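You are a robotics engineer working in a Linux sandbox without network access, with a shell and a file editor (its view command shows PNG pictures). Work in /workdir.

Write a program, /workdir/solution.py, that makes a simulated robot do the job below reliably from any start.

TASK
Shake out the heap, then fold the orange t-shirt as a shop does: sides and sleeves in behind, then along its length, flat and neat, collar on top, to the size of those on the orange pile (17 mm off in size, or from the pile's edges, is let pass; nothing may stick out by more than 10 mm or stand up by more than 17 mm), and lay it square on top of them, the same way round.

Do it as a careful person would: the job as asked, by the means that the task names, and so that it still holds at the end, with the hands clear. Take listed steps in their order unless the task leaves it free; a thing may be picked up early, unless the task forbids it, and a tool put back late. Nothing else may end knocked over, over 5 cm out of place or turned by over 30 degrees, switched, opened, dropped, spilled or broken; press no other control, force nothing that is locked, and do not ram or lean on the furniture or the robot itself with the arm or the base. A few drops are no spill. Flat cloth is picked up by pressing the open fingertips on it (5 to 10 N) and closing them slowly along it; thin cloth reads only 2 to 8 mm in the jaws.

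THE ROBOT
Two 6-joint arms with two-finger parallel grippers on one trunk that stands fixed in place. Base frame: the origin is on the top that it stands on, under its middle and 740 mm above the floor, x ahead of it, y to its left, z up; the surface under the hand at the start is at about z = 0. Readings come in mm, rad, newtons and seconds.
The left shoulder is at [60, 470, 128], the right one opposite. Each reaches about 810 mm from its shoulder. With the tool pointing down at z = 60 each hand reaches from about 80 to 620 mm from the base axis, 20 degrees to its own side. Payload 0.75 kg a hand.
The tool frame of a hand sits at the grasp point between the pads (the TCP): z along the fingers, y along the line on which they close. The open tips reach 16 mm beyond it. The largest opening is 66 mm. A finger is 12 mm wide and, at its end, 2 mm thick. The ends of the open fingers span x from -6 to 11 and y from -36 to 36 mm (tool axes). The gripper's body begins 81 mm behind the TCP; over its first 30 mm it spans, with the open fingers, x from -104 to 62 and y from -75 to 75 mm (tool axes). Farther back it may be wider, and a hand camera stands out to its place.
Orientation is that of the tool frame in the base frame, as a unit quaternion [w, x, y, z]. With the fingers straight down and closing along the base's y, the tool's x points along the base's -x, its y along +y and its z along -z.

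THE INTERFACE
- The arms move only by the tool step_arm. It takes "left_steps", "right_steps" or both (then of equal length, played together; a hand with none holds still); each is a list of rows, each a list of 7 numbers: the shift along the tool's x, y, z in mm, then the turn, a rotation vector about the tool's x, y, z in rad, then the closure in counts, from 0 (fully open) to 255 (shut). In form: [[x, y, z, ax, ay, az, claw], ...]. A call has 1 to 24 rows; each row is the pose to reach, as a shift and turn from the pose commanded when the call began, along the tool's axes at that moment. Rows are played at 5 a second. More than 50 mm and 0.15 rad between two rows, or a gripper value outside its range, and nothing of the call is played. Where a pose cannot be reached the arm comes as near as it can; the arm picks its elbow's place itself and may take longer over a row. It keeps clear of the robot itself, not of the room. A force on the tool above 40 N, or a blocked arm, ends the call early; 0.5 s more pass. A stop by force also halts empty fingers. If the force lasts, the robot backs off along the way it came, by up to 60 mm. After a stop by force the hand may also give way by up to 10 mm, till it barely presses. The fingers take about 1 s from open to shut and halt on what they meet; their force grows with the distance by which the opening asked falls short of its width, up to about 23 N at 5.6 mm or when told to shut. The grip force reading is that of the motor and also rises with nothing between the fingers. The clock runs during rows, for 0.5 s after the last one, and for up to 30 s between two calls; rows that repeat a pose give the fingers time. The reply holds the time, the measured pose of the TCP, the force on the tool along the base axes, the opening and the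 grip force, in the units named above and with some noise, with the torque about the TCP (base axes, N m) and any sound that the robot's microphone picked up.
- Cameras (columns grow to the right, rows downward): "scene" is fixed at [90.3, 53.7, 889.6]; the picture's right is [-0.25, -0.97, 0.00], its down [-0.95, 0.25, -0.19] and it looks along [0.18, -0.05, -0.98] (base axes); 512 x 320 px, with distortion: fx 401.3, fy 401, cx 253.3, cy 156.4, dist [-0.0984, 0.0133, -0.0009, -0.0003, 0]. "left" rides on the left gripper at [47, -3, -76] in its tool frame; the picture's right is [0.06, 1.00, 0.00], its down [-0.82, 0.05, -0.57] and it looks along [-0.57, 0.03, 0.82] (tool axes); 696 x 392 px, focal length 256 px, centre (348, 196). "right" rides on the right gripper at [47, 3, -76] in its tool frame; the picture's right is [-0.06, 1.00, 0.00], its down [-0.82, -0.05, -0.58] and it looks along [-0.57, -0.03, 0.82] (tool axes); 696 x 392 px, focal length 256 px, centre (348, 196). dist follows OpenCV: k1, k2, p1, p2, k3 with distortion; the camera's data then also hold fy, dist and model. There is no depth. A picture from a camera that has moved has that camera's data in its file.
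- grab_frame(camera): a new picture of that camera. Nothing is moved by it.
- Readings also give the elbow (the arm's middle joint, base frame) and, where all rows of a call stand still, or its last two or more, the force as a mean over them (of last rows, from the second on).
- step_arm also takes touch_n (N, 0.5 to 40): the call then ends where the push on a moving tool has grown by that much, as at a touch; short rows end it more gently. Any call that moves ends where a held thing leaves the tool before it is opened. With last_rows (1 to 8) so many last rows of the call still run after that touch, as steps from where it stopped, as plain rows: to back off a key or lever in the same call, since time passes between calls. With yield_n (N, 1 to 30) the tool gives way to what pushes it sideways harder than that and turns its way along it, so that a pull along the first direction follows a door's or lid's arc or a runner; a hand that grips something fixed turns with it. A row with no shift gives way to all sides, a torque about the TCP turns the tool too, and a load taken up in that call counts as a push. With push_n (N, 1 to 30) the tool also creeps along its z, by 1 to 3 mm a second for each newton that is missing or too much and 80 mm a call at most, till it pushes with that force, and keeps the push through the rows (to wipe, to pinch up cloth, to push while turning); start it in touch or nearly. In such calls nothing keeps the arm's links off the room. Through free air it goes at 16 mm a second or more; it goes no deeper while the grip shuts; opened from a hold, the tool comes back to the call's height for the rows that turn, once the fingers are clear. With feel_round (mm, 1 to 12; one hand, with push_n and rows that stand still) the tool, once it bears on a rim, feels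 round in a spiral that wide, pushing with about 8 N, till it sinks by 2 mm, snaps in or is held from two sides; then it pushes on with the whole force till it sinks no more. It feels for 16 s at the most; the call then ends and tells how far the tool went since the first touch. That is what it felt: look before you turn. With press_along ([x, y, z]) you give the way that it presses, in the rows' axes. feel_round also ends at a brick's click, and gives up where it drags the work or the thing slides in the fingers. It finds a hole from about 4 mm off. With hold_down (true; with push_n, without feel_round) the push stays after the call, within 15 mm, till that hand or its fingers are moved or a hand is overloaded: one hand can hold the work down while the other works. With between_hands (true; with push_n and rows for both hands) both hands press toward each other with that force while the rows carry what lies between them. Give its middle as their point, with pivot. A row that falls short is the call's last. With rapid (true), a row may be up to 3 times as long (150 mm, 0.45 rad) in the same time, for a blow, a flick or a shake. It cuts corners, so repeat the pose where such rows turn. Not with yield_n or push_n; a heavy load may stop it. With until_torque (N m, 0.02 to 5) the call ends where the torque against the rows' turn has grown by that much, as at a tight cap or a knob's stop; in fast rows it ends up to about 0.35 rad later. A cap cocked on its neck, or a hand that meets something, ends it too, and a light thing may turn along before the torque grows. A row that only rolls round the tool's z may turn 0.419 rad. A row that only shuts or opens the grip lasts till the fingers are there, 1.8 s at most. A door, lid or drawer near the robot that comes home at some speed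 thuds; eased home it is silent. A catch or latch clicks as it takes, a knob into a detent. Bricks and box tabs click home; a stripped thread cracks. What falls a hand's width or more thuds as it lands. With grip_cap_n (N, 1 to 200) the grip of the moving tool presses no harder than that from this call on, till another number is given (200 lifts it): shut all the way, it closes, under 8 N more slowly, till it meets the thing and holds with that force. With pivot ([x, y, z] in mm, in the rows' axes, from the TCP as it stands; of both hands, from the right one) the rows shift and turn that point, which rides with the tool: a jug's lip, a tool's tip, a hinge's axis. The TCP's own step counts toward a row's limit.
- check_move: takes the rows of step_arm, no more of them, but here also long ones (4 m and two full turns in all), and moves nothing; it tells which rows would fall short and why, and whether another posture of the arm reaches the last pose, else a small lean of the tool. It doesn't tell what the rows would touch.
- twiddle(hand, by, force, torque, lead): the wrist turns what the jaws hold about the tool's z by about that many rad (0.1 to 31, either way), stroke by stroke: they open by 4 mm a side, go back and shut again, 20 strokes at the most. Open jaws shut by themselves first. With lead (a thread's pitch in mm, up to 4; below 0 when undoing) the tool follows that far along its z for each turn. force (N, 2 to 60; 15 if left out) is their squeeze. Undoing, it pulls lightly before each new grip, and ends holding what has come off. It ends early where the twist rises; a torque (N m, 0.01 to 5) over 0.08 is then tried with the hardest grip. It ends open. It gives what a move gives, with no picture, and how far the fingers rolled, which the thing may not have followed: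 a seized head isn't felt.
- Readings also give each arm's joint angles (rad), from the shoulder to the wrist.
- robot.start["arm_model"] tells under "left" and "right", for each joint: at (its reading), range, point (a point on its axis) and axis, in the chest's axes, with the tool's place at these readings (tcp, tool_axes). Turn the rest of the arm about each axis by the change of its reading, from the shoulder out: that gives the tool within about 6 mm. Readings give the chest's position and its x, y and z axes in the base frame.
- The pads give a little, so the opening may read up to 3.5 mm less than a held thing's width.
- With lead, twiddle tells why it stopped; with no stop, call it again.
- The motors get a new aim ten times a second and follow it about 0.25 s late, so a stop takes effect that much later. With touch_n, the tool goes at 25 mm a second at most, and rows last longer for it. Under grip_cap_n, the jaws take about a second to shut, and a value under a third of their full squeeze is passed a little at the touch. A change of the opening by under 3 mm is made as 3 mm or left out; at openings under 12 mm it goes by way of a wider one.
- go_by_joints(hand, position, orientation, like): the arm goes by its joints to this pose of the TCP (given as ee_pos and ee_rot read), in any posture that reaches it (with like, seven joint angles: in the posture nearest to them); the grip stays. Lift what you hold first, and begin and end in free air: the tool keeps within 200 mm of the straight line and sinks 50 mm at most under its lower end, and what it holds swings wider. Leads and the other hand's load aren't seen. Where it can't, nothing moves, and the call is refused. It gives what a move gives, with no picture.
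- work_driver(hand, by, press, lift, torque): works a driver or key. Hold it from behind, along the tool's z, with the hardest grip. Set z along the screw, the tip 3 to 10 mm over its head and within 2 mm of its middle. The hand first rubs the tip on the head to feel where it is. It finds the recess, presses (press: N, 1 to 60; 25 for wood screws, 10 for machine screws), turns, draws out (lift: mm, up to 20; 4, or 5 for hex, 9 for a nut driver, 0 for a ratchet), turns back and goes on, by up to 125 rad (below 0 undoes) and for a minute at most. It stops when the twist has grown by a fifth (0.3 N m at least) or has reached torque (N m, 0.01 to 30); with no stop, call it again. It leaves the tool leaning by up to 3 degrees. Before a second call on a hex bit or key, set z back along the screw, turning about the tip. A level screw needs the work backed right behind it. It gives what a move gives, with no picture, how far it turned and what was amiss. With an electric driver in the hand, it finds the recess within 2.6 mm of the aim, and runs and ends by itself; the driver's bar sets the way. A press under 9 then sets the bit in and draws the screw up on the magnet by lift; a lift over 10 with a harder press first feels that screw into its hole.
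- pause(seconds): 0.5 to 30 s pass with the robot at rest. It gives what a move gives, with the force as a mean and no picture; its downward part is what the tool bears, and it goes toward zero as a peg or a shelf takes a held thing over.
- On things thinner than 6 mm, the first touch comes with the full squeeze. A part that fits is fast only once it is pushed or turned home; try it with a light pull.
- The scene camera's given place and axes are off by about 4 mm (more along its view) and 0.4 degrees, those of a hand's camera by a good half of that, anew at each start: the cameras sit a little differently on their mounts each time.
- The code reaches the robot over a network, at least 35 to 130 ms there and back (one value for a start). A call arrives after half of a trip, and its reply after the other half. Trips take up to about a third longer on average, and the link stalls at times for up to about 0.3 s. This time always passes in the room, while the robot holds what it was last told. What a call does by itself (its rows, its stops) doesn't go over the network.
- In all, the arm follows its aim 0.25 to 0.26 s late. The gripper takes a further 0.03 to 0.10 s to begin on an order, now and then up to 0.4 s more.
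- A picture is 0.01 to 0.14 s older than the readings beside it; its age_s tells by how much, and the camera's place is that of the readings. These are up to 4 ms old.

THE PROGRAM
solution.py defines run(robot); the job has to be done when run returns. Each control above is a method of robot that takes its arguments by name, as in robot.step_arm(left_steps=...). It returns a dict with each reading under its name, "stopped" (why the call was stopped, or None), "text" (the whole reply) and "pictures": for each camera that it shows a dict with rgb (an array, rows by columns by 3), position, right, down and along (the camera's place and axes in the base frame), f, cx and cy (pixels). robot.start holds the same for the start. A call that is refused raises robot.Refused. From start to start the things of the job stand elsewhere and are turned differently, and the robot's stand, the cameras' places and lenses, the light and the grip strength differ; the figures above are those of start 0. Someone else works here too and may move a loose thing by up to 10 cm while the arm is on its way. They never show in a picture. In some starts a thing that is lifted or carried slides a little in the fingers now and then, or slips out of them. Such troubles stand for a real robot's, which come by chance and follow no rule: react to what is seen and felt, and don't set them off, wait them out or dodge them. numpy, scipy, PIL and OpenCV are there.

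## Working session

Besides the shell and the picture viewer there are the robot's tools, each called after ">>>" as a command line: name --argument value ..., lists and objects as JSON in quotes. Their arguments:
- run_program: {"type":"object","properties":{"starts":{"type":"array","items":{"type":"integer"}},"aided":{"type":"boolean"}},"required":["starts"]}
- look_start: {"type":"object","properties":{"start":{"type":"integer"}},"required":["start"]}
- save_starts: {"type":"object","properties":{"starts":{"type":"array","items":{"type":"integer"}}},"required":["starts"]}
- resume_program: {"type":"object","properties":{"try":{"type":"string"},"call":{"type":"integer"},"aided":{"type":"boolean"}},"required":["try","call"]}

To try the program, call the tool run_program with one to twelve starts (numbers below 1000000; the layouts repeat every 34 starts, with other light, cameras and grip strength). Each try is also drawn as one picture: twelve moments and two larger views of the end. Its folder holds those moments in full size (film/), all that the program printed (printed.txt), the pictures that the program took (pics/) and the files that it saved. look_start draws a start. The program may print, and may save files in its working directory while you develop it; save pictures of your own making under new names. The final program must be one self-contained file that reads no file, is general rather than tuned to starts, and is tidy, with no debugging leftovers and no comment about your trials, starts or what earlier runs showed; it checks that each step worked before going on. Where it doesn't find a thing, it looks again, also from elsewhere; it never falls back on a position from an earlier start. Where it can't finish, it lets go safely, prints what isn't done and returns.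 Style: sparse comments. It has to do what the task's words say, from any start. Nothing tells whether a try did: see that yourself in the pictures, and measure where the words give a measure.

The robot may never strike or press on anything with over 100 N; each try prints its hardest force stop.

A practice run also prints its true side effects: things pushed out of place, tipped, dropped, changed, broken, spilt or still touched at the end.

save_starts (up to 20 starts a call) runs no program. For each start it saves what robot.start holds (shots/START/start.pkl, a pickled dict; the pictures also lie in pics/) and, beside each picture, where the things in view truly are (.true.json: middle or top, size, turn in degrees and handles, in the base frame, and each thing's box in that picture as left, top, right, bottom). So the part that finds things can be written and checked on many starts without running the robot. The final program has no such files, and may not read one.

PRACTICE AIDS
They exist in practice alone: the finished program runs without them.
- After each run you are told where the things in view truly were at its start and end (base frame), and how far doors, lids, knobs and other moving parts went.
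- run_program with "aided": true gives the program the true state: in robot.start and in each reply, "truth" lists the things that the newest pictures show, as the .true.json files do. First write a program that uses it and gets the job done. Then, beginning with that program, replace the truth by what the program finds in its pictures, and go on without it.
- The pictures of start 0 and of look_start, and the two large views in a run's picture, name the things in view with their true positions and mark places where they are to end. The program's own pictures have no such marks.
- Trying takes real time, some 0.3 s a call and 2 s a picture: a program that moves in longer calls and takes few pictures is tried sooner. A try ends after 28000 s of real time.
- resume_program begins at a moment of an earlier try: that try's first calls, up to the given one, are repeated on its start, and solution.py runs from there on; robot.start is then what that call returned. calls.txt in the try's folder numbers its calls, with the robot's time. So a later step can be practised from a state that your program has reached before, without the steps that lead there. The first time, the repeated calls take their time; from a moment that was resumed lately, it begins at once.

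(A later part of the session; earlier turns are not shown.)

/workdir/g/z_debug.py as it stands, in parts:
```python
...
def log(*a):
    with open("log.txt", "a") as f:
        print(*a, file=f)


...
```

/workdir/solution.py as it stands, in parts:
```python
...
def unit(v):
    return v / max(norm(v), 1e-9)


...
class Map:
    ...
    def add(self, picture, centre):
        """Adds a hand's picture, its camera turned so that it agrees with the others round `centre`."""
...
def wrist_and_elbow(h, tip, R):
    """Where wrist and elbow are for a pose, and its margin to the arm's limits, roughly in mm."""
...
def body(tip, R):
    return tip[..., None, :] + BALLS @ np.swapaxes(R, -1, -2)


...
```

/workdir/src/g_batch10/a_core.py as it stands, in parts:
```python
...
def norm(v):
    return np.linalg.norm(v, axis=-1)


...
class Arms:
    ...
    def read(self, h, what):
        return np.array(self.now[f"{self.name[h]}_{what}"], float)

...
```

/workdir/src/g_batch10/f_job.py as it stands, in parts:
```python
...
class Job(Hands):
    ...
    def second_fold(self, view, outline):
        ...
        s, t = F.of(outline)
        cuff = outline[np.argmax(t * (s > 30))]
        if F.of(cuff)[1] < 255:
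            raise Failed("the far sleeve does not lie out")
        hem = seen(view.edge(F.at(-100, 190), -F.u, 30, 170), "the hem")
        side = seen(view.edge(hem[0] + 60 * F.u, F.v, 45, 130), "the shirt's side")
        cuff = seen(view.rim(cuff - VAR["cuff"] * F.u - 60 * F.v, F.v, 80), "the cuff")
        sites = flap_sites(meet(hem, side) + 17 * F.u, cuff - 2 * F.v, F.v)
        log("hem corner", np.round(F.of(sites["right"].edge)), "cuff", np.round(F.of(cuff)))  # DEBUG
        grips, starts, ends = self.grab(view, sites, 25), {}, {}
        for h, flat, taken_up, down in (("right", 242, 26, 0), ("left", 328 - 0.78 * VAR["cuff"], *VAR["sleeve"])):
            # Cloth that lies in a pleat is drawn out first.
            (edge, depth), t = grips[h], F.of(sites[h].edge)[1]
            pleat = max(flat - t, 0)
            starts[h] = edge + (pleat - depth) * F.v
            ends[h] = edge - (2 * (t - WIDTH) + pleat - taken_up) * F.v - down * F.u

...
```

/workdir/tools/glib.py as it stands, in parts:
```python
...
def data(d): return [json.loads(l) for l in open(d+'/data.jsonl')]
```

```bash
cd /workdir && awk '/== flat 8/,/== flat 10/' runs/035_start661/log.txt | sed 's/ r=[0-9]*//' | cut -c1-190; echo; awk '/== flat 7/,/== flat 8/' runs/035_start667/log.txt | sed 's/ r=[0-9]*//' | cut -c1-190; grep -n -B6 -A3 "force" runs/035_start671/log.txt | grep -v truth | head -30 | cut -c1-220; cat g/d_plan.py
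```

```text
== flat 8
fit 0.82 [ 269. -469.] 0.14 area 97
neckline 0.0
line [[3.0, 86.0], [406.0, 78.0], [426.0, 37.0]] length 402
    strain 0
[t=152.3] 23r  | l [299,-74,24] e[-7,3,3] op 50.3 F[-1,-1,2] | r [359,-429,24] e[0,1,11] op 50.4 F[0,-1,3]
    truth [[412,-457,4],[237,-447,7],[304,-104,16],[460,-117,3],[215,-59,2]] open 0.67 top 28.0
    align right [10.  3.] rim 0.2
    align left [ 5. -3.] rim -1.5
[t=157.0] 17r ['push_n'] | l [303,-75,13] e[-7,0,-5] op 3.4 F[-4,8,7] | r [361,-434,13] e[2,2,-9] op 4.8 F[-2,-1,10]
    truth [[389,-464,3],[257,-446,7],[317,-111,27],[458,-113,4],[238,-56,2]] open 0.61 top 34.0
[t=158.2] 2r  | l [304,-76,40] e[-8,4,-6] op 3.2 F[-6,11,-2] | r [361,-432,40] e[-6,0,-6] op 4.5 F[1,0,-6]
    truth [[381,-467,22],[253,-444,7],[308,-116,55],[451,-113,6],[240,-54,7]] open 0.59 top 62.0
GRIP right op 4.5 in 18 side -2
GRIP left op 3.2 in 17 side -1
[t=160.8] 8r  | l [340,-9,385] e[-4,-6,-20] op 3.2 F[3,-6,1] | r [402,-368,385] e[-3,-4,5] op 4.5 F[-8,0,-10]
    truth [[418,-404,358],[378,-397,162],[331,-83,60],[380,-78,224],[331,1,303]] open 0.16 top 403.0
[t=162.4] 5r ['rapid'] | l [340,-9,385] e[-8,3,-1] op 3.2 F[-5,8,-8] | r [402,-368,385] e[-3,-4,6] op 4.5 F[-8,-1,-10]
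    truth [[422,-400,361],[389,-385,162],[300,-70,80],[372,-70,242],[326,10,323]] open 0.16 top 404.0
[t=164.1] 5r  | l [528,23,385] e[-9,4,-1] op 3.0 F[-5,6,-2] | r [589,-336,385] e[-6,-1,2] op 4.5 F[-11,0,-8]
    truth [[612,-358,351],[591,-337,148],[526,-10,76],[579,-19,249],[514,45,327]] open 0.2 top 397.0
[t=167.6] 14r ['rapid'] | l [166,-39,26] e[-1,2,6] op 3.0 F[0,0,3] | r [228,-398,26] e[1,0,7] op 4.5 F[-1,-1,1]
    truth [[258,-436,13],[428,-385,2],[452,-43,11],[319,-80,12],[206,-6,9]] open 0.67 top 50.0
[t=168.6] 2r  | l [152,-44,3] e[-2,6,5] op 2.9 F[0,7,4] | r [212,-400,2] e[0,0,6] op 4.5 F[-1,0,5]
    truth [[249,-438,6],[423,-388,2],[446,-47,11],[311,-82,12],[196,-7,3]] open 0.7 top 29.0
[t=170.2] 5r  | l [150,-9,14] e[-4,1,-2] op 33.5 F[0,-8,4] | r [216,-435,13] e[-3,1,0] op 34.1 F[4,2,-6]
    truth [[241,-415,6],[413,-365,2],[435,-32,11],[298,-61,11],[182,18,2]] open 0.72 top 26.0
[t=171.5] 3r  | l [150,-9,104] e[-7,6,-15] op 33.9 F[1,0,-4] | r [226,-433,103] e[-4,0,-3] op 34.1 F[2,2,-4]
    truth [[238,-413,6],[410,-363,2],[434,-30,11],[297,-60,11],[182,20,2]] open 0.72 top 26.0
apart 364
[t=176.3] 19r  | l [300,530,250] e[-4,2,-5] op 65.7 F[1,1,-4] | r [300,-530,250] e[-4,1,3] op 66.0 F[-4,2,-5]
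    truth [[238,-413,6],[410,-363,2],[434,-30,11],[297,-60,11],[182,20,2]] open 0.72 top 26.0
== flat 9
fit 0.82 [ 272. -391.] 0.21 area 105
neckline 0.0
line [[3.0, 85.0], [407.0, 77.0], [426.0, 35.0]] length 403
    strain 0
[t=181.9] 21r  | l [272,6,24] e[-5,2,7] op 50.1 F[0,0,2] | r [360,-350,24] e[0,-1,6] op 50.3 F[1,0,4]
    truth [[238,-413,6],[410,-363,2],[434,-30,11],[297,-60,11],[182,20,2]] open 0.72 top 26.0
    align right [11.  5.] rim 0.1
    align left [ 5. -4.] rim -2.0
[t=186.4] 17r ['push_n'] | l [276,5,13] e[-6,0,-6] op 4.8 F[-3,4,8] | r [361,-347,13] e[1,1,-9] op 5.5 F[-3,-2,8]
    truth [[258,-409,7],[395,-362,1],[422,-10,11],[308,-61,10],[205,22,2]] open 0.65 top 30.0
[t=188.0] 2r  | l [276,4,40] e[-9,8,-20] op 4.5 F[0,-1,-4] | r [361,-346,40] e[-6,-3,-6] op 3.0 F[0,0,-6]
    truth [[251,-409,7],[376,-368,2],[419,-13,11],[301,-60,17],[204,25,2]] open 0.63 top 46.0
GRIP right op 3.0 in 18 side -1
GRIP left op 4.5 in 16 side -1
[t=190.5] 8r  | l [339,-3,385] e[-4,-1,-8] op 4.4 F[-4,5,-6] | r [402,-368,385] e[-4,0,3] op 3.0 F[-7,-1,-7]
    truth [[377,-381,158],[401,-388,352],[387,-53,242],[291,-84,102],[323,5,314]] open 0.18 top 396.0
[t=192.2] 5r ['rapid'] | l [339,-3,385] e[-3,4,0] op 4.4 F[-5,8,-9] | r [402,-368,385] e[-5,-1,6] op 3.0 F[-7,0,-10]
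    truth [[377,-379,161],[399,-388,353],[381,-53,248],[284,-84,111],[323,9,320]] open 0.17 top 400.0
[t=193.8] 5r  | l [527,29,385] e[-8,2,2] op 4.3 F[0,0,3] | r [589,-336,385] e[-7,-2,6] op 2.9 F[-6,0,-2]
    truth [[591,-334,150],[594,-350,352],[586,-9,260],[499,-34,103],[507,39,326]] open 0.2 top 404.0
[t=197.3] 14r ['rapid'] | l [165,-33,26] e[0,4,6] op 4.2 F[1,-2,3] | r [228,-398,26] e[1,0,5] op 2.9 F[-1,0,1]
    truth [[432,-379,2],[258,-423,11],[304,-65,16],[403,-100,1],[205,3,6]] open 0.65 top 48.0
[t=198.5] 2r  | l [150,-39,3] e[-2,5,6] op 4.4 F[0,7,6] | r [212,-400,4] e[-1,-1,4] op 2.9 F[-3,-2,1]
    truth [[424,-383,2],[251,-425,7],[298,-68,16],[402,-103,1],[199,0,2]] open 0.68 top 32.0
[t=200.2] 5r  | l [148,-4,14] e[-3,0,-3] op 34.2 F[1,-11,3] | r [216,-435,14] e[-2,1,0] op 34.1 F[7,2,-4]
    truth [[435,-382,2],[268,-429,6],[297,-74,16],[401,-103,1],[197,-8,2]] open 0.69 top 32.0
[t=201.4] 3r  | l [148,-4,104] e[-3,5,-19] op 34.5 F[0,0,-4] | r [226,-433,104] e[-5,0,-2] op 34.1 F[1,1,-5]
    truth [[435,-382,2],[268,-429,7],[297,-74,16],[401,-103,1],[197,-8,2]] open 0.69 top 32.0
apart 371
[t=206.2] 19r  | l [300,530,250] e[-5,2,-6] op 66.0 F[2,0,-3] | r [300,-530,250] e[-5,1,2] op 65.9 F[-5,1,-5]
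    truth [[435,-382,2],[268,-429,7],[297,-74,16],[401,-103,1],[197,-8,2]] open 0.69 top 32.0
== flat 10

== flat 7
fit 0.87 [ 294. -327.] 0.21 area 107
neckline 0.0308
line [[-0.0, 89.0], [413.0, 74.0], [431.0, 32.0]] length 413
    strain 0
[t=121.0] 19r  | l [283,83,24] e[2,2,5] op 50.0 F[1,-3,3] | r [383,-297,24] e[4,-3,10] op 50.4 F[1,1,3]
    truth [[241,-347,16],[442,-296,9],[451,47,8],[295,5,12],[193,75,2]] open 0.74 top 30.0
    align right [ 5. -4.] rim 0.5
    align left [-4.  6.] rim -0.8
[t=125.5] 17r ['push_n'] | l [279,84,13] e[2,0,-7] op 3.1 F[-2,4,9] | r [378,-294,13] e[5,0,-11] op 4.5 F[2,1,9]
    truth [[267,-345,13],[413,-301,13],[451,48,9],[305,4,17],[211,80,2]] open 0.69 top 29.0
[t=126.5] 2r  | l [279,82,40] e[-2,8,-15] op 3.1 F[0,0,-4] | r [377,-292,40] e[-2,-6,-6] op 4.5 F[0,0,-4]
    truth [[263,-345,13],[402,-303,9],[443,46,8],[300,6,34],[209,83,2]] open 0.66 top 48.0
GRIP right op 4.5 in 19 side -1
GRIP left op 3.1 in 16 side -1
[t=128.9] 8r  | l [334,90,385] e[-3,4,0] op 2.8 F[-7,7,-10] | r [402,-304,385] e[-1,-2,5] op 4.5 F[-7,-2,-10]
    truth [[412,-315,158],[421,-310,359],[378,2,241],[356,12,74],[328,98,315]] open 0.14 top 406.0
[t=130.7] 5r ['rapid'] | l [334,90,385] e[-2,3,2] op 2.8 F[-6,8,-11] | r [402,-304,385] e[1,-1,5] op 4.5 F[-8,-3,-11]
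    truth [[393,-318,157],[425,-309,360],[369,2,240],[325,8,75],[325,98,318]] open 0.13 top 406.0
[t=132.6] 6r  | l [551,127,385] e[-5,1,-1] op 2.8 F[-8,5,-6] | r [619,-267,385] e[-2,-2,4] op 4.5 F[-11,-2,-9]
    truth [[625,-276,155],[644,-272,372],[600,39,249],[556,50,75],[543,134,320]] open 0.15 top 405.0
[t=136.1] 14r ['rapid'] | l [160,60,26] e[4,3,6] op 2.8 F[0,-2,4] | r [228,-334,26] e[8,-2,9] op 4.2 F[1,1,2]
    truth [[451,-305,2],[270,-336,27],[310,-6,13],[468,45,5],[209,77,4]] open 0.71 top 51.0
[t=137.1] 2r  | l [141,55,3] e[5,6,4] op 2.8 F[0,6,6] | r [205,-335,0] e[7,-2,9] op 4.2 F[1,0,4]
    truth [[436,-309,2],[243,-340,20],[298,-7,13],[455,43,4],[195,76,2]] open 0.73 top 26.0
[t=138.7] 5r  | l [140,90,15] e[4,1,-2] op 33.9 F[1,-8,3] | r [210,-370,10] e[-1,-4,1] op 33.6 F[0,1,-5]
    truth [[422,-287,2],[245,-321,14],[282,13,13],[440,61,3],[181,98,2]] open 0.74 top 22.0
[t=139.9] 3r  | l [140,90,105] e[2,7,-12] op 34.3 F[1,0,-5] | r [210,-370,100] e[-1,-4,0] op 33.6 F[0,1,-4]
    truth [[421,-286,2],[244,-320,14],[282,13,13],[440,62,3],[181,98,2]] open 0.75 top 20.0
apart 400
[t=144.0] 16r  | l [300,530,250] e[0,1,-6] op 66.1 F[0,-1,-5] | r [300,-530,250] e[-1,1,5] op 66.1 F[-4,1,-6]
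    truth [[421,-286,2],[244,-320,14],[282,13,13],[440,62,3],[181,98,2]] open 0.75 top 20.0
== flat 8
62-[t=55.3 r=302] 3r  | l [148,4,27] e[2,4,14] op 44.0 F[0,-1,4] | r [215,-251,27] e[1,-1,12] op 44.4 F[0,1,4]
64-    align left [  2. -11.] rim 0.5
65-    align right [  3. -12.] rim 1.5
66-[t=59.0 r=335] 17r ['push_n'] | l [148,-6,13] e[5,5,-6] op 6.2 F[0,2,3] | r [215,-255,13] e[0,0,-12] op 4.9 F[-3,-2,5]
67-    ! stops so far: 1, the hardest at 48 N
68:    ! stopped in row 14 (left hand): the force on the tool passed its limit at 48 N (the readings are from after the stop); the commanded pose is now the measured one
70-[t=60.0 r=352] 2r  | l [153,-1,1] e[-1,-1,6] op 2.6 F[1,-6,8] | r [215,-255,-5] e[3,3,6] op 2.9 F[-2,-2,11]
71-    ! stops so far: 1, the hardest at 48 N


def wrist_and_elbow(h, tip, R):
    """Where wrist and elbow are for a pose, and its margin to the arm's limits, roughly in mm."""
    w = tip - 216 * R[..., 2] - SHOULDER[h]
    d, r = norm(w), norm(w[..., :2])
    c = d.clip(50, 605)
    up = np.arctan2(w[..., 2], r) + np.arccos((306**2 + c * c - 300**2) / (2 * 306 * c))
    out, z = w * (1, 1, 0) / (r[..., None] + 1e-9), vec(0, 0, 1)
    elbow = 306 * (np.cos(up)[..., None] * out + np.sin(up)[..., None] * z)
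    fore = (w * (c / d)[..., None] - elbow) / 300
    side = np.cross(z, out)
    along, across, over = ((a[..., None] * R).sum(-2) for a in (fore, side, np.cross(fore, side)))
    q2, q4 = math.pi / 2 - up - 0.196, np.arctan2(across[..., 2], -over[..., 2])
    q5, q6 = np.arccos(along[..., 2].clip(-1, 1)), np.arctan2(-along[..., 1], -along[..., 0])
    slack = np.min([602 - d, d - 196, r - 45, 300 * (1.21 - q2), 200 * (2.16 - q5), 200 * (q5 - 0.25),
                    200 * (2.6 - abs(q4)), 200 * (2.9 - abs(q6)), elbow[..., 0] + 125, 125 - SIDE[h] * elbow[..., 1]], 0)
    return w + SHOULDER[h], elbow + SHOULDER[h], slack


def body(tip, R):
    return tip[..., None, :] + BALLS @ np.swapaxes(R, -1, -2)


def gap(a, b):
    """The room between two grippers, each given as (tips, axes)."""
    return (norm(body(*a)[..., None, :] - body(*b)[..., None, :, :]) - RADII[:, None] - RADII).min((-1, -2))


def short_of(margin, wanted=20):
    return (wanted - margin).clip(0) + 3 * (-margin).clip(0)


def leanings(tip, R, step=0.4, most=1.2, dislike=25):
    """Ways to be at a place, as (tips, axes, costs): R itself and R leant to any side."""
    w = patch(vec(0, 0), most, step).reshape(-1, 2)
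    w = np.pad(w[norm(w) < most + 0.05], ((0, 0), (0, 1)))
    return np.broadcast_to(tip, w.shape), Rotation.from_rotvec(w).as_matrix() @ R, dislike * norm(w)


def within_reach(h, P):
    if wrist_and_elbow(h, P.tip, P.R)[2] > 3:
        return P
    tips, R, cost = leanings(P.tip, P.R, 0.05)
    return Pose(P.tip, R[np.argmin(cost + 5 * short_of(wrist_and_elbow(h, tips, R)[2], 4))], P.grip)


class Site:
    """A place to grip, by a point of the cloth's edge and the way inward from it.

    With `facing` (+1 or -1) the outer finger goes under the edge; without, both fingers pinch `depth` inside it.
    A grip that reads less than `thick` has missed some layers."""

    def __init__(self, edge, inward, facing=0, pitch=0.0, depth=15, width=44, lean=0.15, z=0.0, skew=0.24, thick=1.2):
        self.edge, self.inward, self.facing, self.z = np.array(edge, float), inward, facing, z
        self.pitch, self.depth, self.width, self.lean, self.skew, self.thick = pitch, depth, width, lean, skew, thick

    def ways(self, skews=5, pitches=17):
        skew, pitch = (a.ravel() for a in np.meshgrid(np.linspace(-self.skew, self.skew, skews), np.linspace(-0.8, 0.8, pitches)))
        yaw, cost = angle_of(self.inward) + skew, 7 * abs(skew) / self.skew + 12 * abs(pitch - self.pitch)
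        if not self.facing:
            return np.tile(xyz(self.edge + self.depth * self.inward, self.z), (len(yaw), 1)), tool(yaw, pitch), cost
        R = edge_tool(yaw, self.facing, self.lean, pitch)
        return xyz(self.edge - 9 * self.inward, self.z) + self.facing * self.width / 2 * R[..., 1], R, cost


class Room:
    """What the hands and the shirt have to keep clear of."""

    def __init__(self):
        self.limit, self.wall, self.pile, self.top = 480.0, True, None, PILE_TOP

    def free(self, P, foot=100):
        """How far table points lie from the table's ends and from the robot's feet."""
        back = np.maximum(P[..., 0] + 40, 25 - self.off_board(P))
        return np.min([self.limit - P[..., 0], back, norm(P) - 48, *(norm(P - s[:2]) - foot for s in SHOULDER.values())], 0)

    def beyond(self, P):
        """How much too far ahead table points lie for a hand to be over them."""
        return P[..., 0] - min(self.limit + (-35 if self.wall else 110), 660)

    def off_board(self, P):
        return -depth_in(P, self.pile.origin, self.pile.yaw, BOARD)

    def surface(self, P):
        """The height at which cloth lies that hangs down from the pile."""
        return PILE_TOP * np.clip(1 + depth_in(P, self.pile.origin, self.pile.yaw, FOLDED + 10) / 85, 0, 1)

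    def margin(self, h, tip, R):
        wrist, elbow, slack = wrist_and_elbow(h, tip, R)
        arm = wrist[..., None, :] + (elbow - wrist)[..., None, :] * vec(0.2, 0.33, 0.6)[:, None]
        C = np.concatenate([body(tip, R), arm], -2)
        flat, z = C[..., :2], C[..., 2]
        up = unit(MAST_TOP)
        far = [z + 12, norm(C - (C @ up)[..., None] * up) - 22, np.hypot((norm(flat) - 45).clip(0), (z - 50).clip(0)),
               *(np.hypot((norm(flat - s[:2]) - 68).clip(0), (z - 190).clip(0)) for s in SHOULDER.values())]
        if self.wall:
            far.append(self.limit - 5 - C[..., 0])
        if self.pile:
            beside = -depth_in(flat, self.pile.origin, self.pile.yaw, FOLDED)
            far.append(np.hypot(beside.clip(0), (z - self.top).clip(0)) + 6)
        foot = np.maximum(np.minimum(norm(tip[..., :2] - SHOULDER[h][:2]) - 112, norm(tip[..., :2]) - 55), tip[..., 2] - 90)
        before_mast = np.maximum(wrist[..., 0] + 20, SIDE[h] * tip[..., 1])
        return np.min([slack, foot, before_mast, (np.min(far, 0) - np.append(RADII, (70, 70, 36))).min(-1)], 0)

    def strain(self, ways, F=None, via=((0, 0, 40),)):
        """How badly each choice among the hands' ways suits, come to by `via`; F holds the frames they are given in."""
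        costs = []
        for h, way in ways.items():
            tips, R, cost = F.ways(way) if F else way
            costs.append(cost + short_of(np.min([self.margin(h, tips + by, R) for by in ((0, 0, 0), *via)], 0)))
        if len(ways) == 1:
            return costs[0][..., None]
        a, b = ways.values()
        return costs[0][..., :, None] + costs[1][..., None, :] + short_of(gap((a[0][:, None], a[1][:, None]), b[:2]), 14)

    def best(self, ways, **options):
        strain = self.strain(ways, **options)
        picks = np.unravel_index(strain.argmin(), strain.shape)
        log("    strain", round(strain.min()))  # DEBUG
        return {h: Pose(w[0][k], w[1][k]) for (h, w), k in zip(ways.items(), picks)}

    def aim(self, h, tip, R, grip=SHUT):
        """The pose with the fingertips at `tip`, leaning from R no more than reach and room demand."""
        tips, R, cost = leanings(tip, R, 0.1)
        return Pose(tip, R[np.argmin(cost + short_of(self.margin(h, tips, R)))], grip)

    def clear(self, h, P):
        """The pose, shifted and leant as little as keeps the arm clear."""
        by = np.array(list(itertools.product(range(-120, 121, 40), range(-120, 121, 40), (0, 60))))
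        tips, R, cost = leanings(P.tip, P.R, 0.2, 0.8)
        cost = cost + 0.2 * norm(by)[:, None] + short_of(self.margin(h, tips + by[:, None], np.broadcast_to(R, (len(by), *R.shape))))
        i, j = np.unravel_index(cost.argmin(), cost.shape)
        return Pose(P.tip + by[i], R[j], P.grip)

    def apart(self, leg):
        """The leg, with the two grippers leant away from each other if they would meet."""
        if not all(h in leg for h in HANDS) or gap(*((leg[h].tip, leg[h].R) for h in HANDS)) > 5:
            return leg
        poses = self.best({h: leanings(leg[h].tip, leg[h].R, 0.15, 0.6) for h in HANDS}, via=())
        return {**leg, **{h: P.but(grip=leg[h].grip) for h, P in poses.items()}}

    def place(self, cost, centre, yaw):
        """The frame round the preferred one that has the least cost."""
        best = vec(0, 0, 0)
        for span, n in (((200, 200, 0.6), (9, 9, 7)), ((36, 36, 0.14), (5, 5, 5))):
            x = best + np.stack(np.meshgrid(*map(np.linspace, np.negative(span), span, n)), -1).reshape(-1, 3)
            total = cost(Frame(centre + x[:, :2], yaw + x[:, 2])) + 0.08 * norm(x[:, :2]) + 30 * abs(x[:, 2])
            best = x[total.argmin()]
        log("    place", np.round(centre + best[:2]), round(yaw + best[2], 2), "cost", round(total.min()))  # DEBUG
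        return Frame(centre + best[:2], yaw + best[2])
```

```bash
cd /workdir && cat > tools/turn2.py <<'E'
import re,glob,sys,numpy as np
rows=[]
for d in sorted(glob.glob('/workdir/runs/03[0-9]_*')):
    try: L=open(d+'/log.txt').read()
    except: continue
    parts=L.split('== flat')
    for k in range(1,len(parts)-1):
        p,q=parts[k],parts[k+1]
        m=re.search(r'^line .* length (\d+)',p,re.M); a=re.search(r'^apart (\d+)',p,re.M)
        if not(m and a) or 'TROUBLE' in p: continue
        f0=re.search(r'^fit ([\d.]+) .* area (\d+)',p,re.M); f1=re.search(r'^fit ([\d.]+) \[ *(-?\d+)\. +(-?\d+)\.\] (\S+) area (\d+)',q,re.M)
        if not f1: continue
        off={h:np.array([float(x),float(y)]) for h,x,y in re.findall(r'align (\w+) \[ *(-?\d+)\. +(-?\d+)\.\]',p)}
        dep={h:int(x) for h,x in re.findall(r'GRIP (\w+) op \S+ in (-?\d+)',p)}
        r=re.search(r"1[34]r \['rapid'\] \| l \[(.*?)\] e\[(.*?)\] .*?\| r \[(.*?)\] e\[(.*?)\]",p)
        r5=re.findall(r"\d+r +\| l \[(.*?),385\] e\[(.*?)\] .*?\| r \[(.*?),385\] e\[(.*?)\]",p)
        if not r or not r5: continue
        v=[np.array(eval(x))[:2] for x in r.groups()]; sp=v[0]+v[1]-v[2]-v[3]; u=sp/np.linalg.norm(sp)
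        w=[np.array(eval(x))[:2] for x in r5[-1]]; sp2=np.linalg.norm(w[0]+w[1]-w[2]-w[3])
        o=(off['left']-off['right'])@u
        nom=410-dep['left']-dep['right']
        rows.append((d.split('/')[-1][:3]+d.split('start')[1],int(d.split('start')[1])%34,k,int(m.group(1)),int(a.group(1)),round(o),round(sp2-o-nom),round(np.linalg.norm(sp)-o-nom),float(f0.group(1)),float(f1.group(1)),int(f1.group(5)),round(v[2][0]),round(v[2][1]),round(w[2][0]-v[2][0])))
print('run L k len apart off tension(hang) tension(end) fit0 fit1 area rx ry travel')
for r in sorted(rows,key=lambda r:r[6]): print(*r)
E
python3 tools/turn2.py
```

```text
run L k len apart off tension(hang) tension(end) fit0 fit1 area rx ry travel
035660 14 2 303 280 0 -87 -95 0.6 0.41 86 260 -348 391
035668 22 2 362 333 5 -52 -43 0.56 0.79 103 261 -450 370
035668 22 1 361 327 -4 -45 -47 0.57 0.56 93 261 -450 370
035661 15 2 381 336 -9 -25 -26 0.61 0.82 97 228 -398 361
035668 22 5 395 369 5 -21 -11 0.7 0.58 87 261 -450 370
033634 22 2 396 362 1 -20 -19 0.55 0.53 70 304 -425 249
035668 22 4 402 361 6 -13 -8 0.69 0.7 98 261 -450 370
033627 15 2 388 347 -15 -12 -8 0.7 0.77 88 260 -403 264
035661 15 1 392 357 -9 -7 -8 0.76 0.61 98 228 -398 361
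033634 22 1 405 367 -1 -6 -3 0.74 0.55 99 304 -425 249
033627 15 1 394 355 -10 -5 -3 0.76 0.7 92 260 -403 264
035668 22 3 405 376 4 -4 -1 0.79 0.69 103 261 -450 370
035647 1 2 402 373 -6 0 3 0.57 0.49 93 228 -334 391
035661 15 3 402 364 -5 0 -3 0.82 0.82 105 228 -398 361
033640 28 1 406 396 18 3 7 0.84 0.81 108 228 -334 337
035649 3 1 404 383 9 4 -2 0.85 0.85 107 325 -382 328
035667 21 1 411 391 11 5 6 0.8 0.87 107 228 -334 391
035661 15 4 403 371 -8 6 6 0.82 0.74 101 228 -398 361
031597 19 2 402 383 4 8 10 0.71 0.91 106 210 -307 350
031578 0 1 404 385 8 9 6 0.84 0.89 103 311 -296 286
031597 19 1 408 382 2 9 12 0.82 0.71 105 210 -307 350
031583 5 1 400 359 -15 10 4 0.84 0.78 102 278 -385 303
033625 13 2 407 387 6 10 10 0.84 0.92 108 192 -307 385
033638 26 1 403 387 11 10 13 0.79 0.85 100 311 -328 281
031583 5 2 401 366 -9 11 7 0.78 0.8 100 278 -385 303
031595 17 1 407 376 1 11 6 0.85 0.81 104 325 -314 328
031609 31 1 406 381 3 11 6 0.88 0.8 108 329 -364 323
033628 16 1 414 389 4 11 5 0.84 0.91 113 192 -293 395
033616 4 1 407 385 6 12 11 0.84 0.8 107 174 -293 320
033645 33 1 408 385 5 12 13 0.8 0.88 112 192 -293 365
031599 21 1 413 394 12 13 5 0.86 0.87 108 228 -334 337
031599 21 2 411 398 14 13 7 0.87 0.89 107 228 -334 337
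031602 24 1 411 391 5 13 15 0.85 0.82 102 156 -285 289
033625 13 1 408 388 6 13 10 0.81 0.84 110 192 -307 385
035649 3 3 408 385 10 13 9 0.87 0.87 106 325 -382 328
031588 10 1 405 384 7 14 6 0.84 0.94 110 330 -301 323
031597 19 3 414 392 7 15 16 0.91 0.9 109 210 -307 350
033642 30 1 409 399 16 15 14 0.85 0.85 109 228 -334 332
035654 8 1 411 378 -4 15 9 0.85 0.8 107 192 -293 315
031579 1 2 411 383 0 16 13 0.85 0.92 110 228 -334 342
035671 25 1 406 383 2 16 7 0.84 0.83 111 174 -293 335
031590 12 1 402 376 -5 17 14 0.85 0.82 115 228 -330 346
033640 28 2 409 406 21 17 16 0.81 0.8 102 228 -334 337
033642 30 2 411 401 18 17 12 0.85 0.85 106 228 -334 332
035667 21 2 413 400 11 17 19 0.87 0.91 109 228 -334 391
031579 1 1 410 383 0 18 8 0.81 0.85 111 228 -334 342
033637 25 1 409 384 0 18 11 0.89 0.85 107 192 -304 308
033639 27 1 408 397 16 18 12 0.82 0.77 106 192 -303 313
035664 18 1 410 379 -2 18 13 0.83 0.89 105 192 -307 315
031581 3 1 412 388 5 20 14 0.89 0.83 112 362 -369 291
031586 8 1 411 375 -7 20 13 0.86 0.75 104 192 -303 303
035673 27 1 409 390 8 21 16 0.85 0.93 107 174 -293 335
033623 11 1 410 375 -7 22 11 0.79 0.89 103 324 -376 332
031590 12 2 417 396 4 23 27 0.82 0.83 107 228 -330 346
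```

```bash
cd /workdir && for d in runs/03[0-5]_*; do awk -v d=$(basename $d | cut -c1-3,10-) '/^fit/{f=$2" "$NF} /^hem corner/{h=$0; n=0} /^size/{if(h!=""){ if(n==0){s=$2" "$3" "$5" "$6; n=1} else {print d, f, h, "| strip", s, "| stack", $2,$3,$5,$6; h=""}}} /TROUBLE/{if(h!=""){print d,f,h,"|",(n?s:""),$0; h=""}}' $d/log.txt; done | sed 's/hem corner//; s/\.\]/]/g' | cut -c1-150; grep -h "hem flaw" runs/02[5-9]_*/log.txt runs/03[0-2]_*/log.txt | awk '{print $3}' | sort -n | tr '\n' ' '; echo; grep -h -B1 "robot's body" runs/03[1-5]_*/log.txt | grep "^\[" | cut -c1-140 | head -20; sed -n 1,60p g/a_core.py
```

```text
031578 0.89 103  [-207.  231] cuff [ 83. 314] | strip 429 180 3 2 | stack 209 182 3 4
031579 0.92 110  [-214.  245] cuff [ 80. 327] | strip 432 182 2 2 | stack 224 185 0 4
031581 0.83 112  [-191.  236] cuff [110. 338] | strip 435 186 4 16 | stack 217 191 2 2
031583 0.8 100  [-161.  262] cuff [ 91. 274] | strip 423 179 5 2 | stack 201 185 0 0
031586 0.75 104  [-176.  212] cuff [111. 328] | strip 437 181 4 5 | stack 223 189 7 3
031588 0.94 110  [-186.  255] cuff [ 98. 327] | strip 432 181 2 1 | stack 214 182 4 2
031590 0.83 107  [-179.  269] cuff [ 83. 306] | strip 423 168 2 1 | stack 213 172 0 0
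031595 0.81 104  [-185.  227] cuff [111. 320] | strip 429 183 4 7 | stack 218 195 1 1
031597 0.9 109  [-179.  243] cuff [117. 328] | strip 433 181 1 2 | stack 210 185 2 2
031599 0.89 107  [-194.  262] cuff [ 81. 318] | strip 428 172 3 4 | stack 202 185 1 1
031602 0.82 102  [-160.  222] cuff [133. 317] | strip 430 184 6 4 | stack 207 191 3 2
031609 0.8 108  [-172.  240] cuff [104. 324] | strip 425 193 3 4 | stack 222 202 3 3
033616 0.8 107  [-178.  224] cuff [128. 330] | strip 437 180 5 2 | stack 220 186 2 2
033623 0.89 103  [-173.  241] cuff [ 96. 310] | strip 425 181 5 3 | stack 224 187 4 9
033625 0.92 108  [-175.  239] cuff [117. 328] | strip 430 181 2 2 | stack 213 192 0 1
033627 0.77 88  [-182.  257] cuff [-194.  250] |  TROUBLE an arm did not get where it should
033628 0.91 113  [-186.  259] cuff [117. 334] | strip 436 177 2 11 | stack 225 183 2 1
033637 0.85 107  [-195.  225] cuff [ 99. 327] | strip 438 180 3 1 | stack 226 183 5 0
033638 0.85 100  [-185.  208] cuff [ 95. 309] | strip 428 168 1 9 | stack 219 171 8 3
033639 0.77 106  [-199.  216] cuff [ 89. 331] | 427 170 9 7 TROUBLE the fingers did not get the cloth
033640 0.8 102  [-154.  260] cuff [ 85. 300] | strip 428 176 13 5 | stack 214 188 3 6
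033642 0.85 106  [-190.  256] cuff [ 78. 310] | strip 422 169 3 2 | stack 227 177 4 1
033645 0.88 112  [-182.  254] cuff [121. 332] | strip 439 178 1 2 | stack 210 187 1 0
035649 0.85 107  [-192.  236] cuff [ 86. 321] |  TROUBLE experiment
035649 0.87 106  [-185.  237] cuff [101. 317] | strip 429 180 3 17 | stack 215 184 6 2
035654 0.8 107  [-184.  222] cuff [111. 320] | strip 434 183 2 2 | stack 234 187 6 2
035661 0.74 101  [-198.  251] cuff [ 55. 283] | 425 135 14 14 TROUBLE the shirt is not folded neatly
035664 0.89 105  [-177.  231] cuff [ 98. 318] | strip 429 172 2 1 | stack 219 178 3 2
035667 0.91 109  [-154.  248] cuff [149. 321] |  TROUBLE experiment
035671 0.83 111  [-170.  236] cuff [132. 337] | strip 439 178 2 2 | stack 219 188 1 2
035673 0.93 107  [-196.  246] cuff [ 93. 323] | strip 430 174 12 11 | stack 218 192 1 3
8 8 9 9 9 11 11 11 11 11 12 12 12 13 13 13 13 13 14 15 15 16 16 17 
[t=173.7 r=1133] 22r  | l [275,63,32] e[6,3,9] op 55.7 F[1,-1,4] | r [115,24,32] e[-2,-1,8] op 56.1 F[1,2,4]
[t=65.7 r=521] 22r  | l [94,-2,27] e[4,2,9] op 44.5 F[0,-2,3] | r [164,-260,27] e[1,0,9] op 44.1 F[0,1,4]
[t=196.2 r=1368] 5r  | l [204,41,32] e[7,6,29] op 56.0 F[1,-1,3] | r [76,2,32] e[1,3,48] op 55.2 F[-1,0,3]
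[t=197.0 r=1370] 2r  | l [204,41,32] e[7,5,17] op 56.0 F[1,-2,4] | r [76,2,32] e[1,3,47] op 55.2 F[0,1,6]
[t=197.8 r=1371] 2r  | l [204,41,32] e[7,4,12] op 56.0 F[2,-2,4] | r [76,2,32] e[1,3,47] op 55.2 F[0,1,5]
[t=177.9 r=1279] 2r  | l [-46,267,71] e[4,-2,2] op 6.5 F[3,0,1] | r [-42,115,67] e[-2,-6,11] op 4.6 F[0,6,5]
[t=179.6 r=1318] 24r  | l [242,83,52] e[0,-3,10] op 56.2 F[1,-1,2] | r [102,72,52] e[1,-1,14] op 55.4 F[0,2,2]
[t=180.4 r=1319] 1r  | l [242,83,32] e[-1,-3,9] op 56.2 F[1,0,4] | r [102,72,32] e[1,-1,33] op 55.4 F[0,2,3]
[t=181.2 r=1319] 1r  | l [242,83,32] e[-2,-3,8] op 56.2 F[1,-1,3] | r [102,72,32] e[1,-1,32] op 55.4 F[-1,2,3]
[t=202.6 r=1428] 21r  | l [189,11,24] e[-1,1,26] op 44.2 F[1,-2,3] | r [8,-330,24] e[0,0,57] op 43.6 F[0,-1,3]
[t=203.6 r=1429] 2r  | l [189,11,24] e[-1,-1,5] op 44.2 F[1,-2,3] | r [8,-330,24] e[-1,1,22] op 43.6 F[1,0,4]
[t=204.4 r=1430] 1r  | l [189,11,24] e[-1,0,4] op 44.2 F[1,-2,3] | r [8,-330,24] e[-1,0,20] op 43.6 F[1,-1,4]
"""Shakes out a t-shirt, folds it as a shop does and lays it on the pile. Lengths in mm, angles in rad."""
import contextlib
import itertools
import math
import re

import cv2
import numpy as np
from scipy.spatial.transform import Rotation

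HANDS = ("left", "right")
SIDE = {"left": 1, "right": -1}
SHOULDER = {"left": np.array([60.0, 470.0, 128.0]), "right": np.array([60.0, -470.0, 128.0])}
MAST_TOP = np.array([-140.0, 0.0, 680.0])
X, Y = np.eye(2)
DOWN = np.diag([-1.0, 1.0, -1.0])
OPEN, SHUT = 0, 255
TIP = 16.0
EYE = np.array([47.0, 0.0, -92.0])
# The gripper and wrist as balls, in tool axes from the fingertips.
BALLS = np.array([(0, 57, -112), (0, -57, -112), (-80, 0, -120), (-80, 0, -152), (40, 0, -100), (0, 0, -120), (0, 0, -170), (0, 0, -216)], float)
RADII = np.array([24, 24, 29, 30, 24, 40, 40, 42], float)

# Landmarks of the flat shirt as (from the hem, from the centre line).
HEM, ARMPIT, CUFF_LOW, CUFF, SEAM, COLLAR, NAPE = np.array(
    [(0, 154), (250, 150), (238, 180), (305, 232), (385, 150), (430, 58), (414, 0)], float)
# Length and width of a folded shirt, of the pile's outline without the collar's points, and of the board under it.
FOLDED, PILE, BOARD = np.array([(229, 189), (212, 178), (280, 230)], float)
PILE_TOP = 50.0
# The size folded to, and how far from the fold a folded shirt turns when it is towed by that.
LENGTH, WIDTH, AXLE = 226.0, 178.0, 160.0
# No new attempt begins after so many seconds.
PATIENCE = 620


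class Failed(Exception):
    pass


def vec(*a):
    return np.array(a, float)


def xyz(p, z):
    return vec(p[0], p[1], z)


def norm(v):
    return np.linalg.norm(v, axis=-1)


def unit(v):
    return v / max(norm(v), 1e-9)


def wrap(a):
    return (a + math.pi) % (2 * math.pi) - math.pi


def heading(a):
```

```bash
cd /workdir && cat > tools/bodychk.py <<'E'
import json,glob,sys,re,numpy as np,importlib.util
sp=importlib.util.spec_from_file_location('s','/workdir/solution.py');s=importlib.util.module_from_spec(sp);sp.loader.exec_module(s)
np.set_printoptions(suppress=True,linewidth=200)
for d in sorted(glob.glob('/workdir/runs/03[0-5]_*')):
    L=open(d+'/log.txt').read().split('\n'); ts=[]
    for i,l in enumerate(L):
        if "robot's body" in l:
            m=[re.match(r'\[t=([\d.]+)',x) for x in L[i-3:i]]; m=[x for x in m if x]
            if m: ts.append((float(m[-1].group(1)),l[6:200]))
    if not ts: continue
    D=[json.loads(l) for l in open(d+'/data.jsonl')]
    for t,l in ts[:2]:
        r=min(D,key=lambda r:abs(r['time']-t)); h='right'
        tip,R=np.array(r['cmd'][h][0]),np.array(r['cmd'][h][1])
        w,e,sl=s.wrist_and_elbow(h,tip,R)
        arm=w+(e-w)*np.array([0.2,0.33,0.6])[:,None]
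        C=np.concatenate([s.body(tip,R),arm]); up=s.unit(s.MAST_TOP); rad=np.append(s.RADII,(70,70,36))
        mast=s.norm(C-(C@up)[:,None]*up)-22-rad
        print(d[-12:],t,tip.round(),'wrist',w.round(),'slack',round(sl),'mast',mast.round(),re.findall(r'short by [\d.]+',l), 'z',R[:,2].round(2),'x',R[:,0].round(2))
E
python3 tools/bodychk.py
```

```text
031_start586 173.7 [113.  23.  40.] wrist [ 77. -90. 221.] slack 29 mast [ 32. 131.  57.  53.  96.  64.  75.  86.  94. 120. 212.] ['short by 5.0'] z [ 0.17  0.52 -0.84] x [ 0.29 -0.84 -0.46]
031_start602 65.7 [ 164. -260.   27.] wrist [ 132. -268.  241.] slack 46 mast [292. 255. 341. 342. 231. 254. 257. 258. 263. 286. 369.] ['short by 4.0'] z [ 0.14  0.04 -0.99] x [-0.24  0.97 -0.  ]
033_start637 196.2 [77.  5. 80.] wrist [  44. -110.  260.] slack 49 mast [ 32. 109.  23.  23.  85.  49.  66.  82. 100. 131. 232.] ['short by 19.0'] z [ 0.15  0.53 -0.83] x [ 0.35 -0.82 -0.46]
033_start637 197.0 [77.  5. 80.] wrist [  44. -110.  260.] slack 48 mast [ 31. 108.  23.  23.  85.  49.  66.  82. 100. 131. 232.] ['short by 23.0'] z [ 0.15  0.53 -0.83] x [ 0.35 -0.82 -0.46]
033_start638 177.9 [-44. 109.  77.] wrist [ 76.  72. 253.] slack 45 mast [ 14. 110.  28.  26.  74.  44.  61.  81.  35.  37. 107.] ['short by 4.0'] z [-0.56  0.17 -0.81] x [ 0.83  0.11 -0.54]
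035_start661 21.4 [  90. -288.   44.] wrist [  81. -268.  259.] slack 46 mast [259. 259. 169. 167. 294. 238. 237. 234. 252. 282. 378.] ['short by 12.0'] z [ 0.04 -0.09 -1.  ] x [ 0.38 -0.92  0.1 ]
035_start671 179.6 [103.  70.  67.] wrist [ 42. -11. 257.] slack 115 mast [  9. 116.  90.  79.  59.  43.  35.  29.  28.  54. 152.] ['short by 4.0'] z [ 0.28  0.38 -0.88] x [ 0.09 -0.93 -0.37]
035_start671 180.4 [103.  71.  65.] wrist [ 42. -12. 255.] slack 113 mast [  9. 116.  90.  78.  59.  43.  35.  29.  28.  54. 152.] ['short by 31.0'] z [ 0.28  0.38 -0.88] x [ 0.1  -0.92 -0.37]
035_start678 202.6 [   8. -331.   81.] wrist [  48. -281.  288.] slack 47 mast [224. 312. 217. 215. 294. 249. 243. 236. 261. 296. 403.] ['short by 37.0'] z [-0.19 -0.23 -0.96] x [-0.6  -0.74  0.3 ]
035_start678 203.6 [   7. -329.   46.] wrist [  47. -280.  252.] slack 31 mast [222. 309. 213. 210. 292. 246. 239. 232. 253. 285. 386.] ['short by 21.0'] z [-0.19 -0.23 -0.96] x [-0.6  -0.74  0.3 ]
```

```bash
cd /workdir && cat > tools/bodychk2.py <<'E'
import json,glob,sys,re,numpy as np,importlib.util
sp=importlib.util.spec_from_file_location('s','/workdir/solution.py');s=importlib.util.module_from_spec(sp);sp.loader.exec_module(s)
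np.set_printoptions(suppress=True,linewidth=200)
out=[]
for d in sorted(glob.glob('/workdir/runs/03[0-5]_*')):
    L=open(d+'/log.txt').read().split('\n'); ts=set()
    for i,l in enumerate(L):
        if "robot's body" in l:
            m=[re.match(r'\[t=([\d.]+)',x) for x in L[i-3:i]]; m=[x for x in m if x]
            if m: ts.add(float(m[-1].group(1)))
    for l in open(d+'/data.jsonl'):
        r=json.loads(l)
        for h in s.HANDS:
            tip,R=np.array(r['cmd'][h][0]),np.array(r['cmd'][h][1])
            C=s.body(tip,R)
            m=[(np.hypot(s.norm(C[:,:2]),(C[:,2]-Z).clip(0))-s.RADII) for Z in (130,170,220)]
            if min(m[2])<55: out.append((round(m[1].min()),d[-12:],r['time'],h,any(abs(t-r['time'])<.06 for t in ts),tip.round(),[round(x.min()) for x in m],m[1].argmin(),C[m[1].argmin()].round()))
for o in sorted(out,key=lambda o:o[0])[:45]: print(*o)
E
python3 tools/bodychk2.py
```

```text
7 031_start586 103.4 left False [106.  62.  26.] [25, 7, 7] 3 [ 34.  13. 174.]
9 035_start671 181.2 right True [103.  70.  65.] [13, 9, 9] 0 [ 17.  29. 146.]
9 035_start671 182.2 right False [103.  70.  68.] [15, 9, 9] 0 [ 17.  29. 149.]
10 033_start637 167.4 right False [ 60.  40. 105.] [38, 10, 8] 4 [ 21. -23. 183.]
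10 035_start671 179.6 right True [103.  70.  67.] [14, 10, 10] 0 [ 17.  29. 149.]
10 035_start671 180.4 right True [103.  71.  65.] [13, 10, 10] 0 [ 17.  29. 147.]
10 035_start673 181.2 right False [ 80. 106.  -2.] [28, 10, 4] 7 [ 21.  41. 195.]
10 035_start678 106.6 left False [126.  15.  26.] [24, 10, 10] 3 [ 39.   8. 174.]
11 031_start602 242.3 right False [ 16. 106.  95.] [34, 11, 10] 0 [ 32.  12. 177.]
13 031_start583 25.8 left False [80. 32. -5.] [13, 13, 13] 1 [ 14.  34. 102.]
13 031_start602 184.0 right False [76. 38. 70.] [18, 13, 13] 4 [ 32. -18. 150.]
13 031_start602 233.8 right False [ 89. -31.   3.] [18, 13, 13] 3 [ 38. -20. 167.]
14 031_start583 26.8 left False [80. 32. 70.] [36, 14, 13] 1 [ 14.  34. 177.]
15 033_start638 177.9 right True [-44. 109.  77.] [23, 15, 15] 0 [ 18.  34. 157.]
15 033_start639 104.4 left False [101.  83.  26.] [28, 15, 15] 3 [ 30.  34. 174.]
15 035_start678 107.5 left False [106.  20.   4.] [16, 15, 15] 3 [ 34.  29. 160.]
16 033_start637 111.3 left False [100.  70.  26.] [28, 16, 15] 3 [ 29.  35. 178.]
16 033_start638 178.7 right False [-44. 109.  99.] [38, 16, 15] 0 [ 18.  34. 179.]
17 031_start602 234.6 right False [ 89. -31.  25.] [26, 17, 13] 3 [ 38. -20. 189.]
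17 035_start678 142.1 left False [119.  41.   3.] [19, 17, 17] 3 [ 32.  35. 151.]
18 031_start586 181.0 right False [111.  70. 101.] [40, 18, 17] 0 [ 41.  -1. 178.]
18 033_start637 112.3 left False [85. 65. -2.] [25, 18, 18] 3 [ 46.  15. 157.]
18 035_start678 143.2 left False [123.  34.  14.] [21, 18, 18] 3 [ 35.  32. 162.]
19 031_start602 229.5 right False [ 90. -33.  32.] [32, 19, 15] 2 [ 47.  -9. 168.]
20 033_start638 180.8 right False [-41.  79. 110.] [51, 20, 12] 0 [ 29.  21. 196.]
20 033_start639 105.6 left False [84. 75.  9.] [29, 20, 20] 3 [ 43.  26. 169.]
20 035_start678 108.6 left False [116.  18.  11.] [24, 20, 20] 3 [ 41.  28. 165.]
21 031_start602 150.7 left False [120.  22.  44.] [21, 21, 21] 1 [ 32.  31. 134.]
21 035_start661 21.4 left True [ 17. -92.  54.] [33, 21, 21] 1 [-15. -42. 165.]
21 035_start668 24.6 left False [ 96. -56.   7.] [21, 21, 21] 1 [ 40. -20. 114.]
21 035_start671 134.1 left False [132.   5.  30.] [21, 21, 21] 1 [ 44.  10. 119.]
21 035_start678 141.1 left False [131.  32.  26.] [30, 21, 21] 3 [ 44.  25. 174.]
22 031_start586 189.0 right False [-41. 127.  99.] [41, 22, 21] 0 [ 13.  44. 176.]
22 031_start602 153.7 left False [88. 16. 37.] [25, 22, 22] 1 [ 30.  35. 147.]
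22 033_start638 177.1 right False [-42. 115.  79.] [29, 22, 22] 0 [ 22.  40. 157.]
22 035_start668 20.3 left False [ 98. -52.  24.] [22, 22, 22] 1 [ 43. -16. 131.]
22 035_start668 26.1 left False [ 96. -56.  70.] [41, 22, 21] 1 [ 40. -20. 177.]
22 035_start678 178.9 left False [115.  40.   0.] [22, 22, 22] 2 [ 40.  32. 123.]
23 031_start581 99.2 left False [169.   2.  24.] [40, 23, 13] 7 [ 52.  17. 206.]
23 031_start586 194.6 right False [-70.  97.  81.] [27, 23, 23] 0 [ 20.  42. 150.]
23 031_start602 235.7 right False [ 94. -33.  35.] [37, 23, 18] 2 [ 51.  -9. 170.]
23 035_start673 130.3 left False [140. -15.  28.] [23, 23, 13] 1 [ 43. -19. 108.]
24 031_start602 243.9 right False [-31. 121.  95.] [48, 24, 22] 0 [ 11.  45. 185.]
24 033_start627 26.0 left False [  18. -105.    4.] [24, 24, 24] 1 [-13. -47. 111.]
24 035_start654 288.2 right False [ 99.  86. 103.] [47, 24, 22] 0 [ 45.   7. 184.]
```

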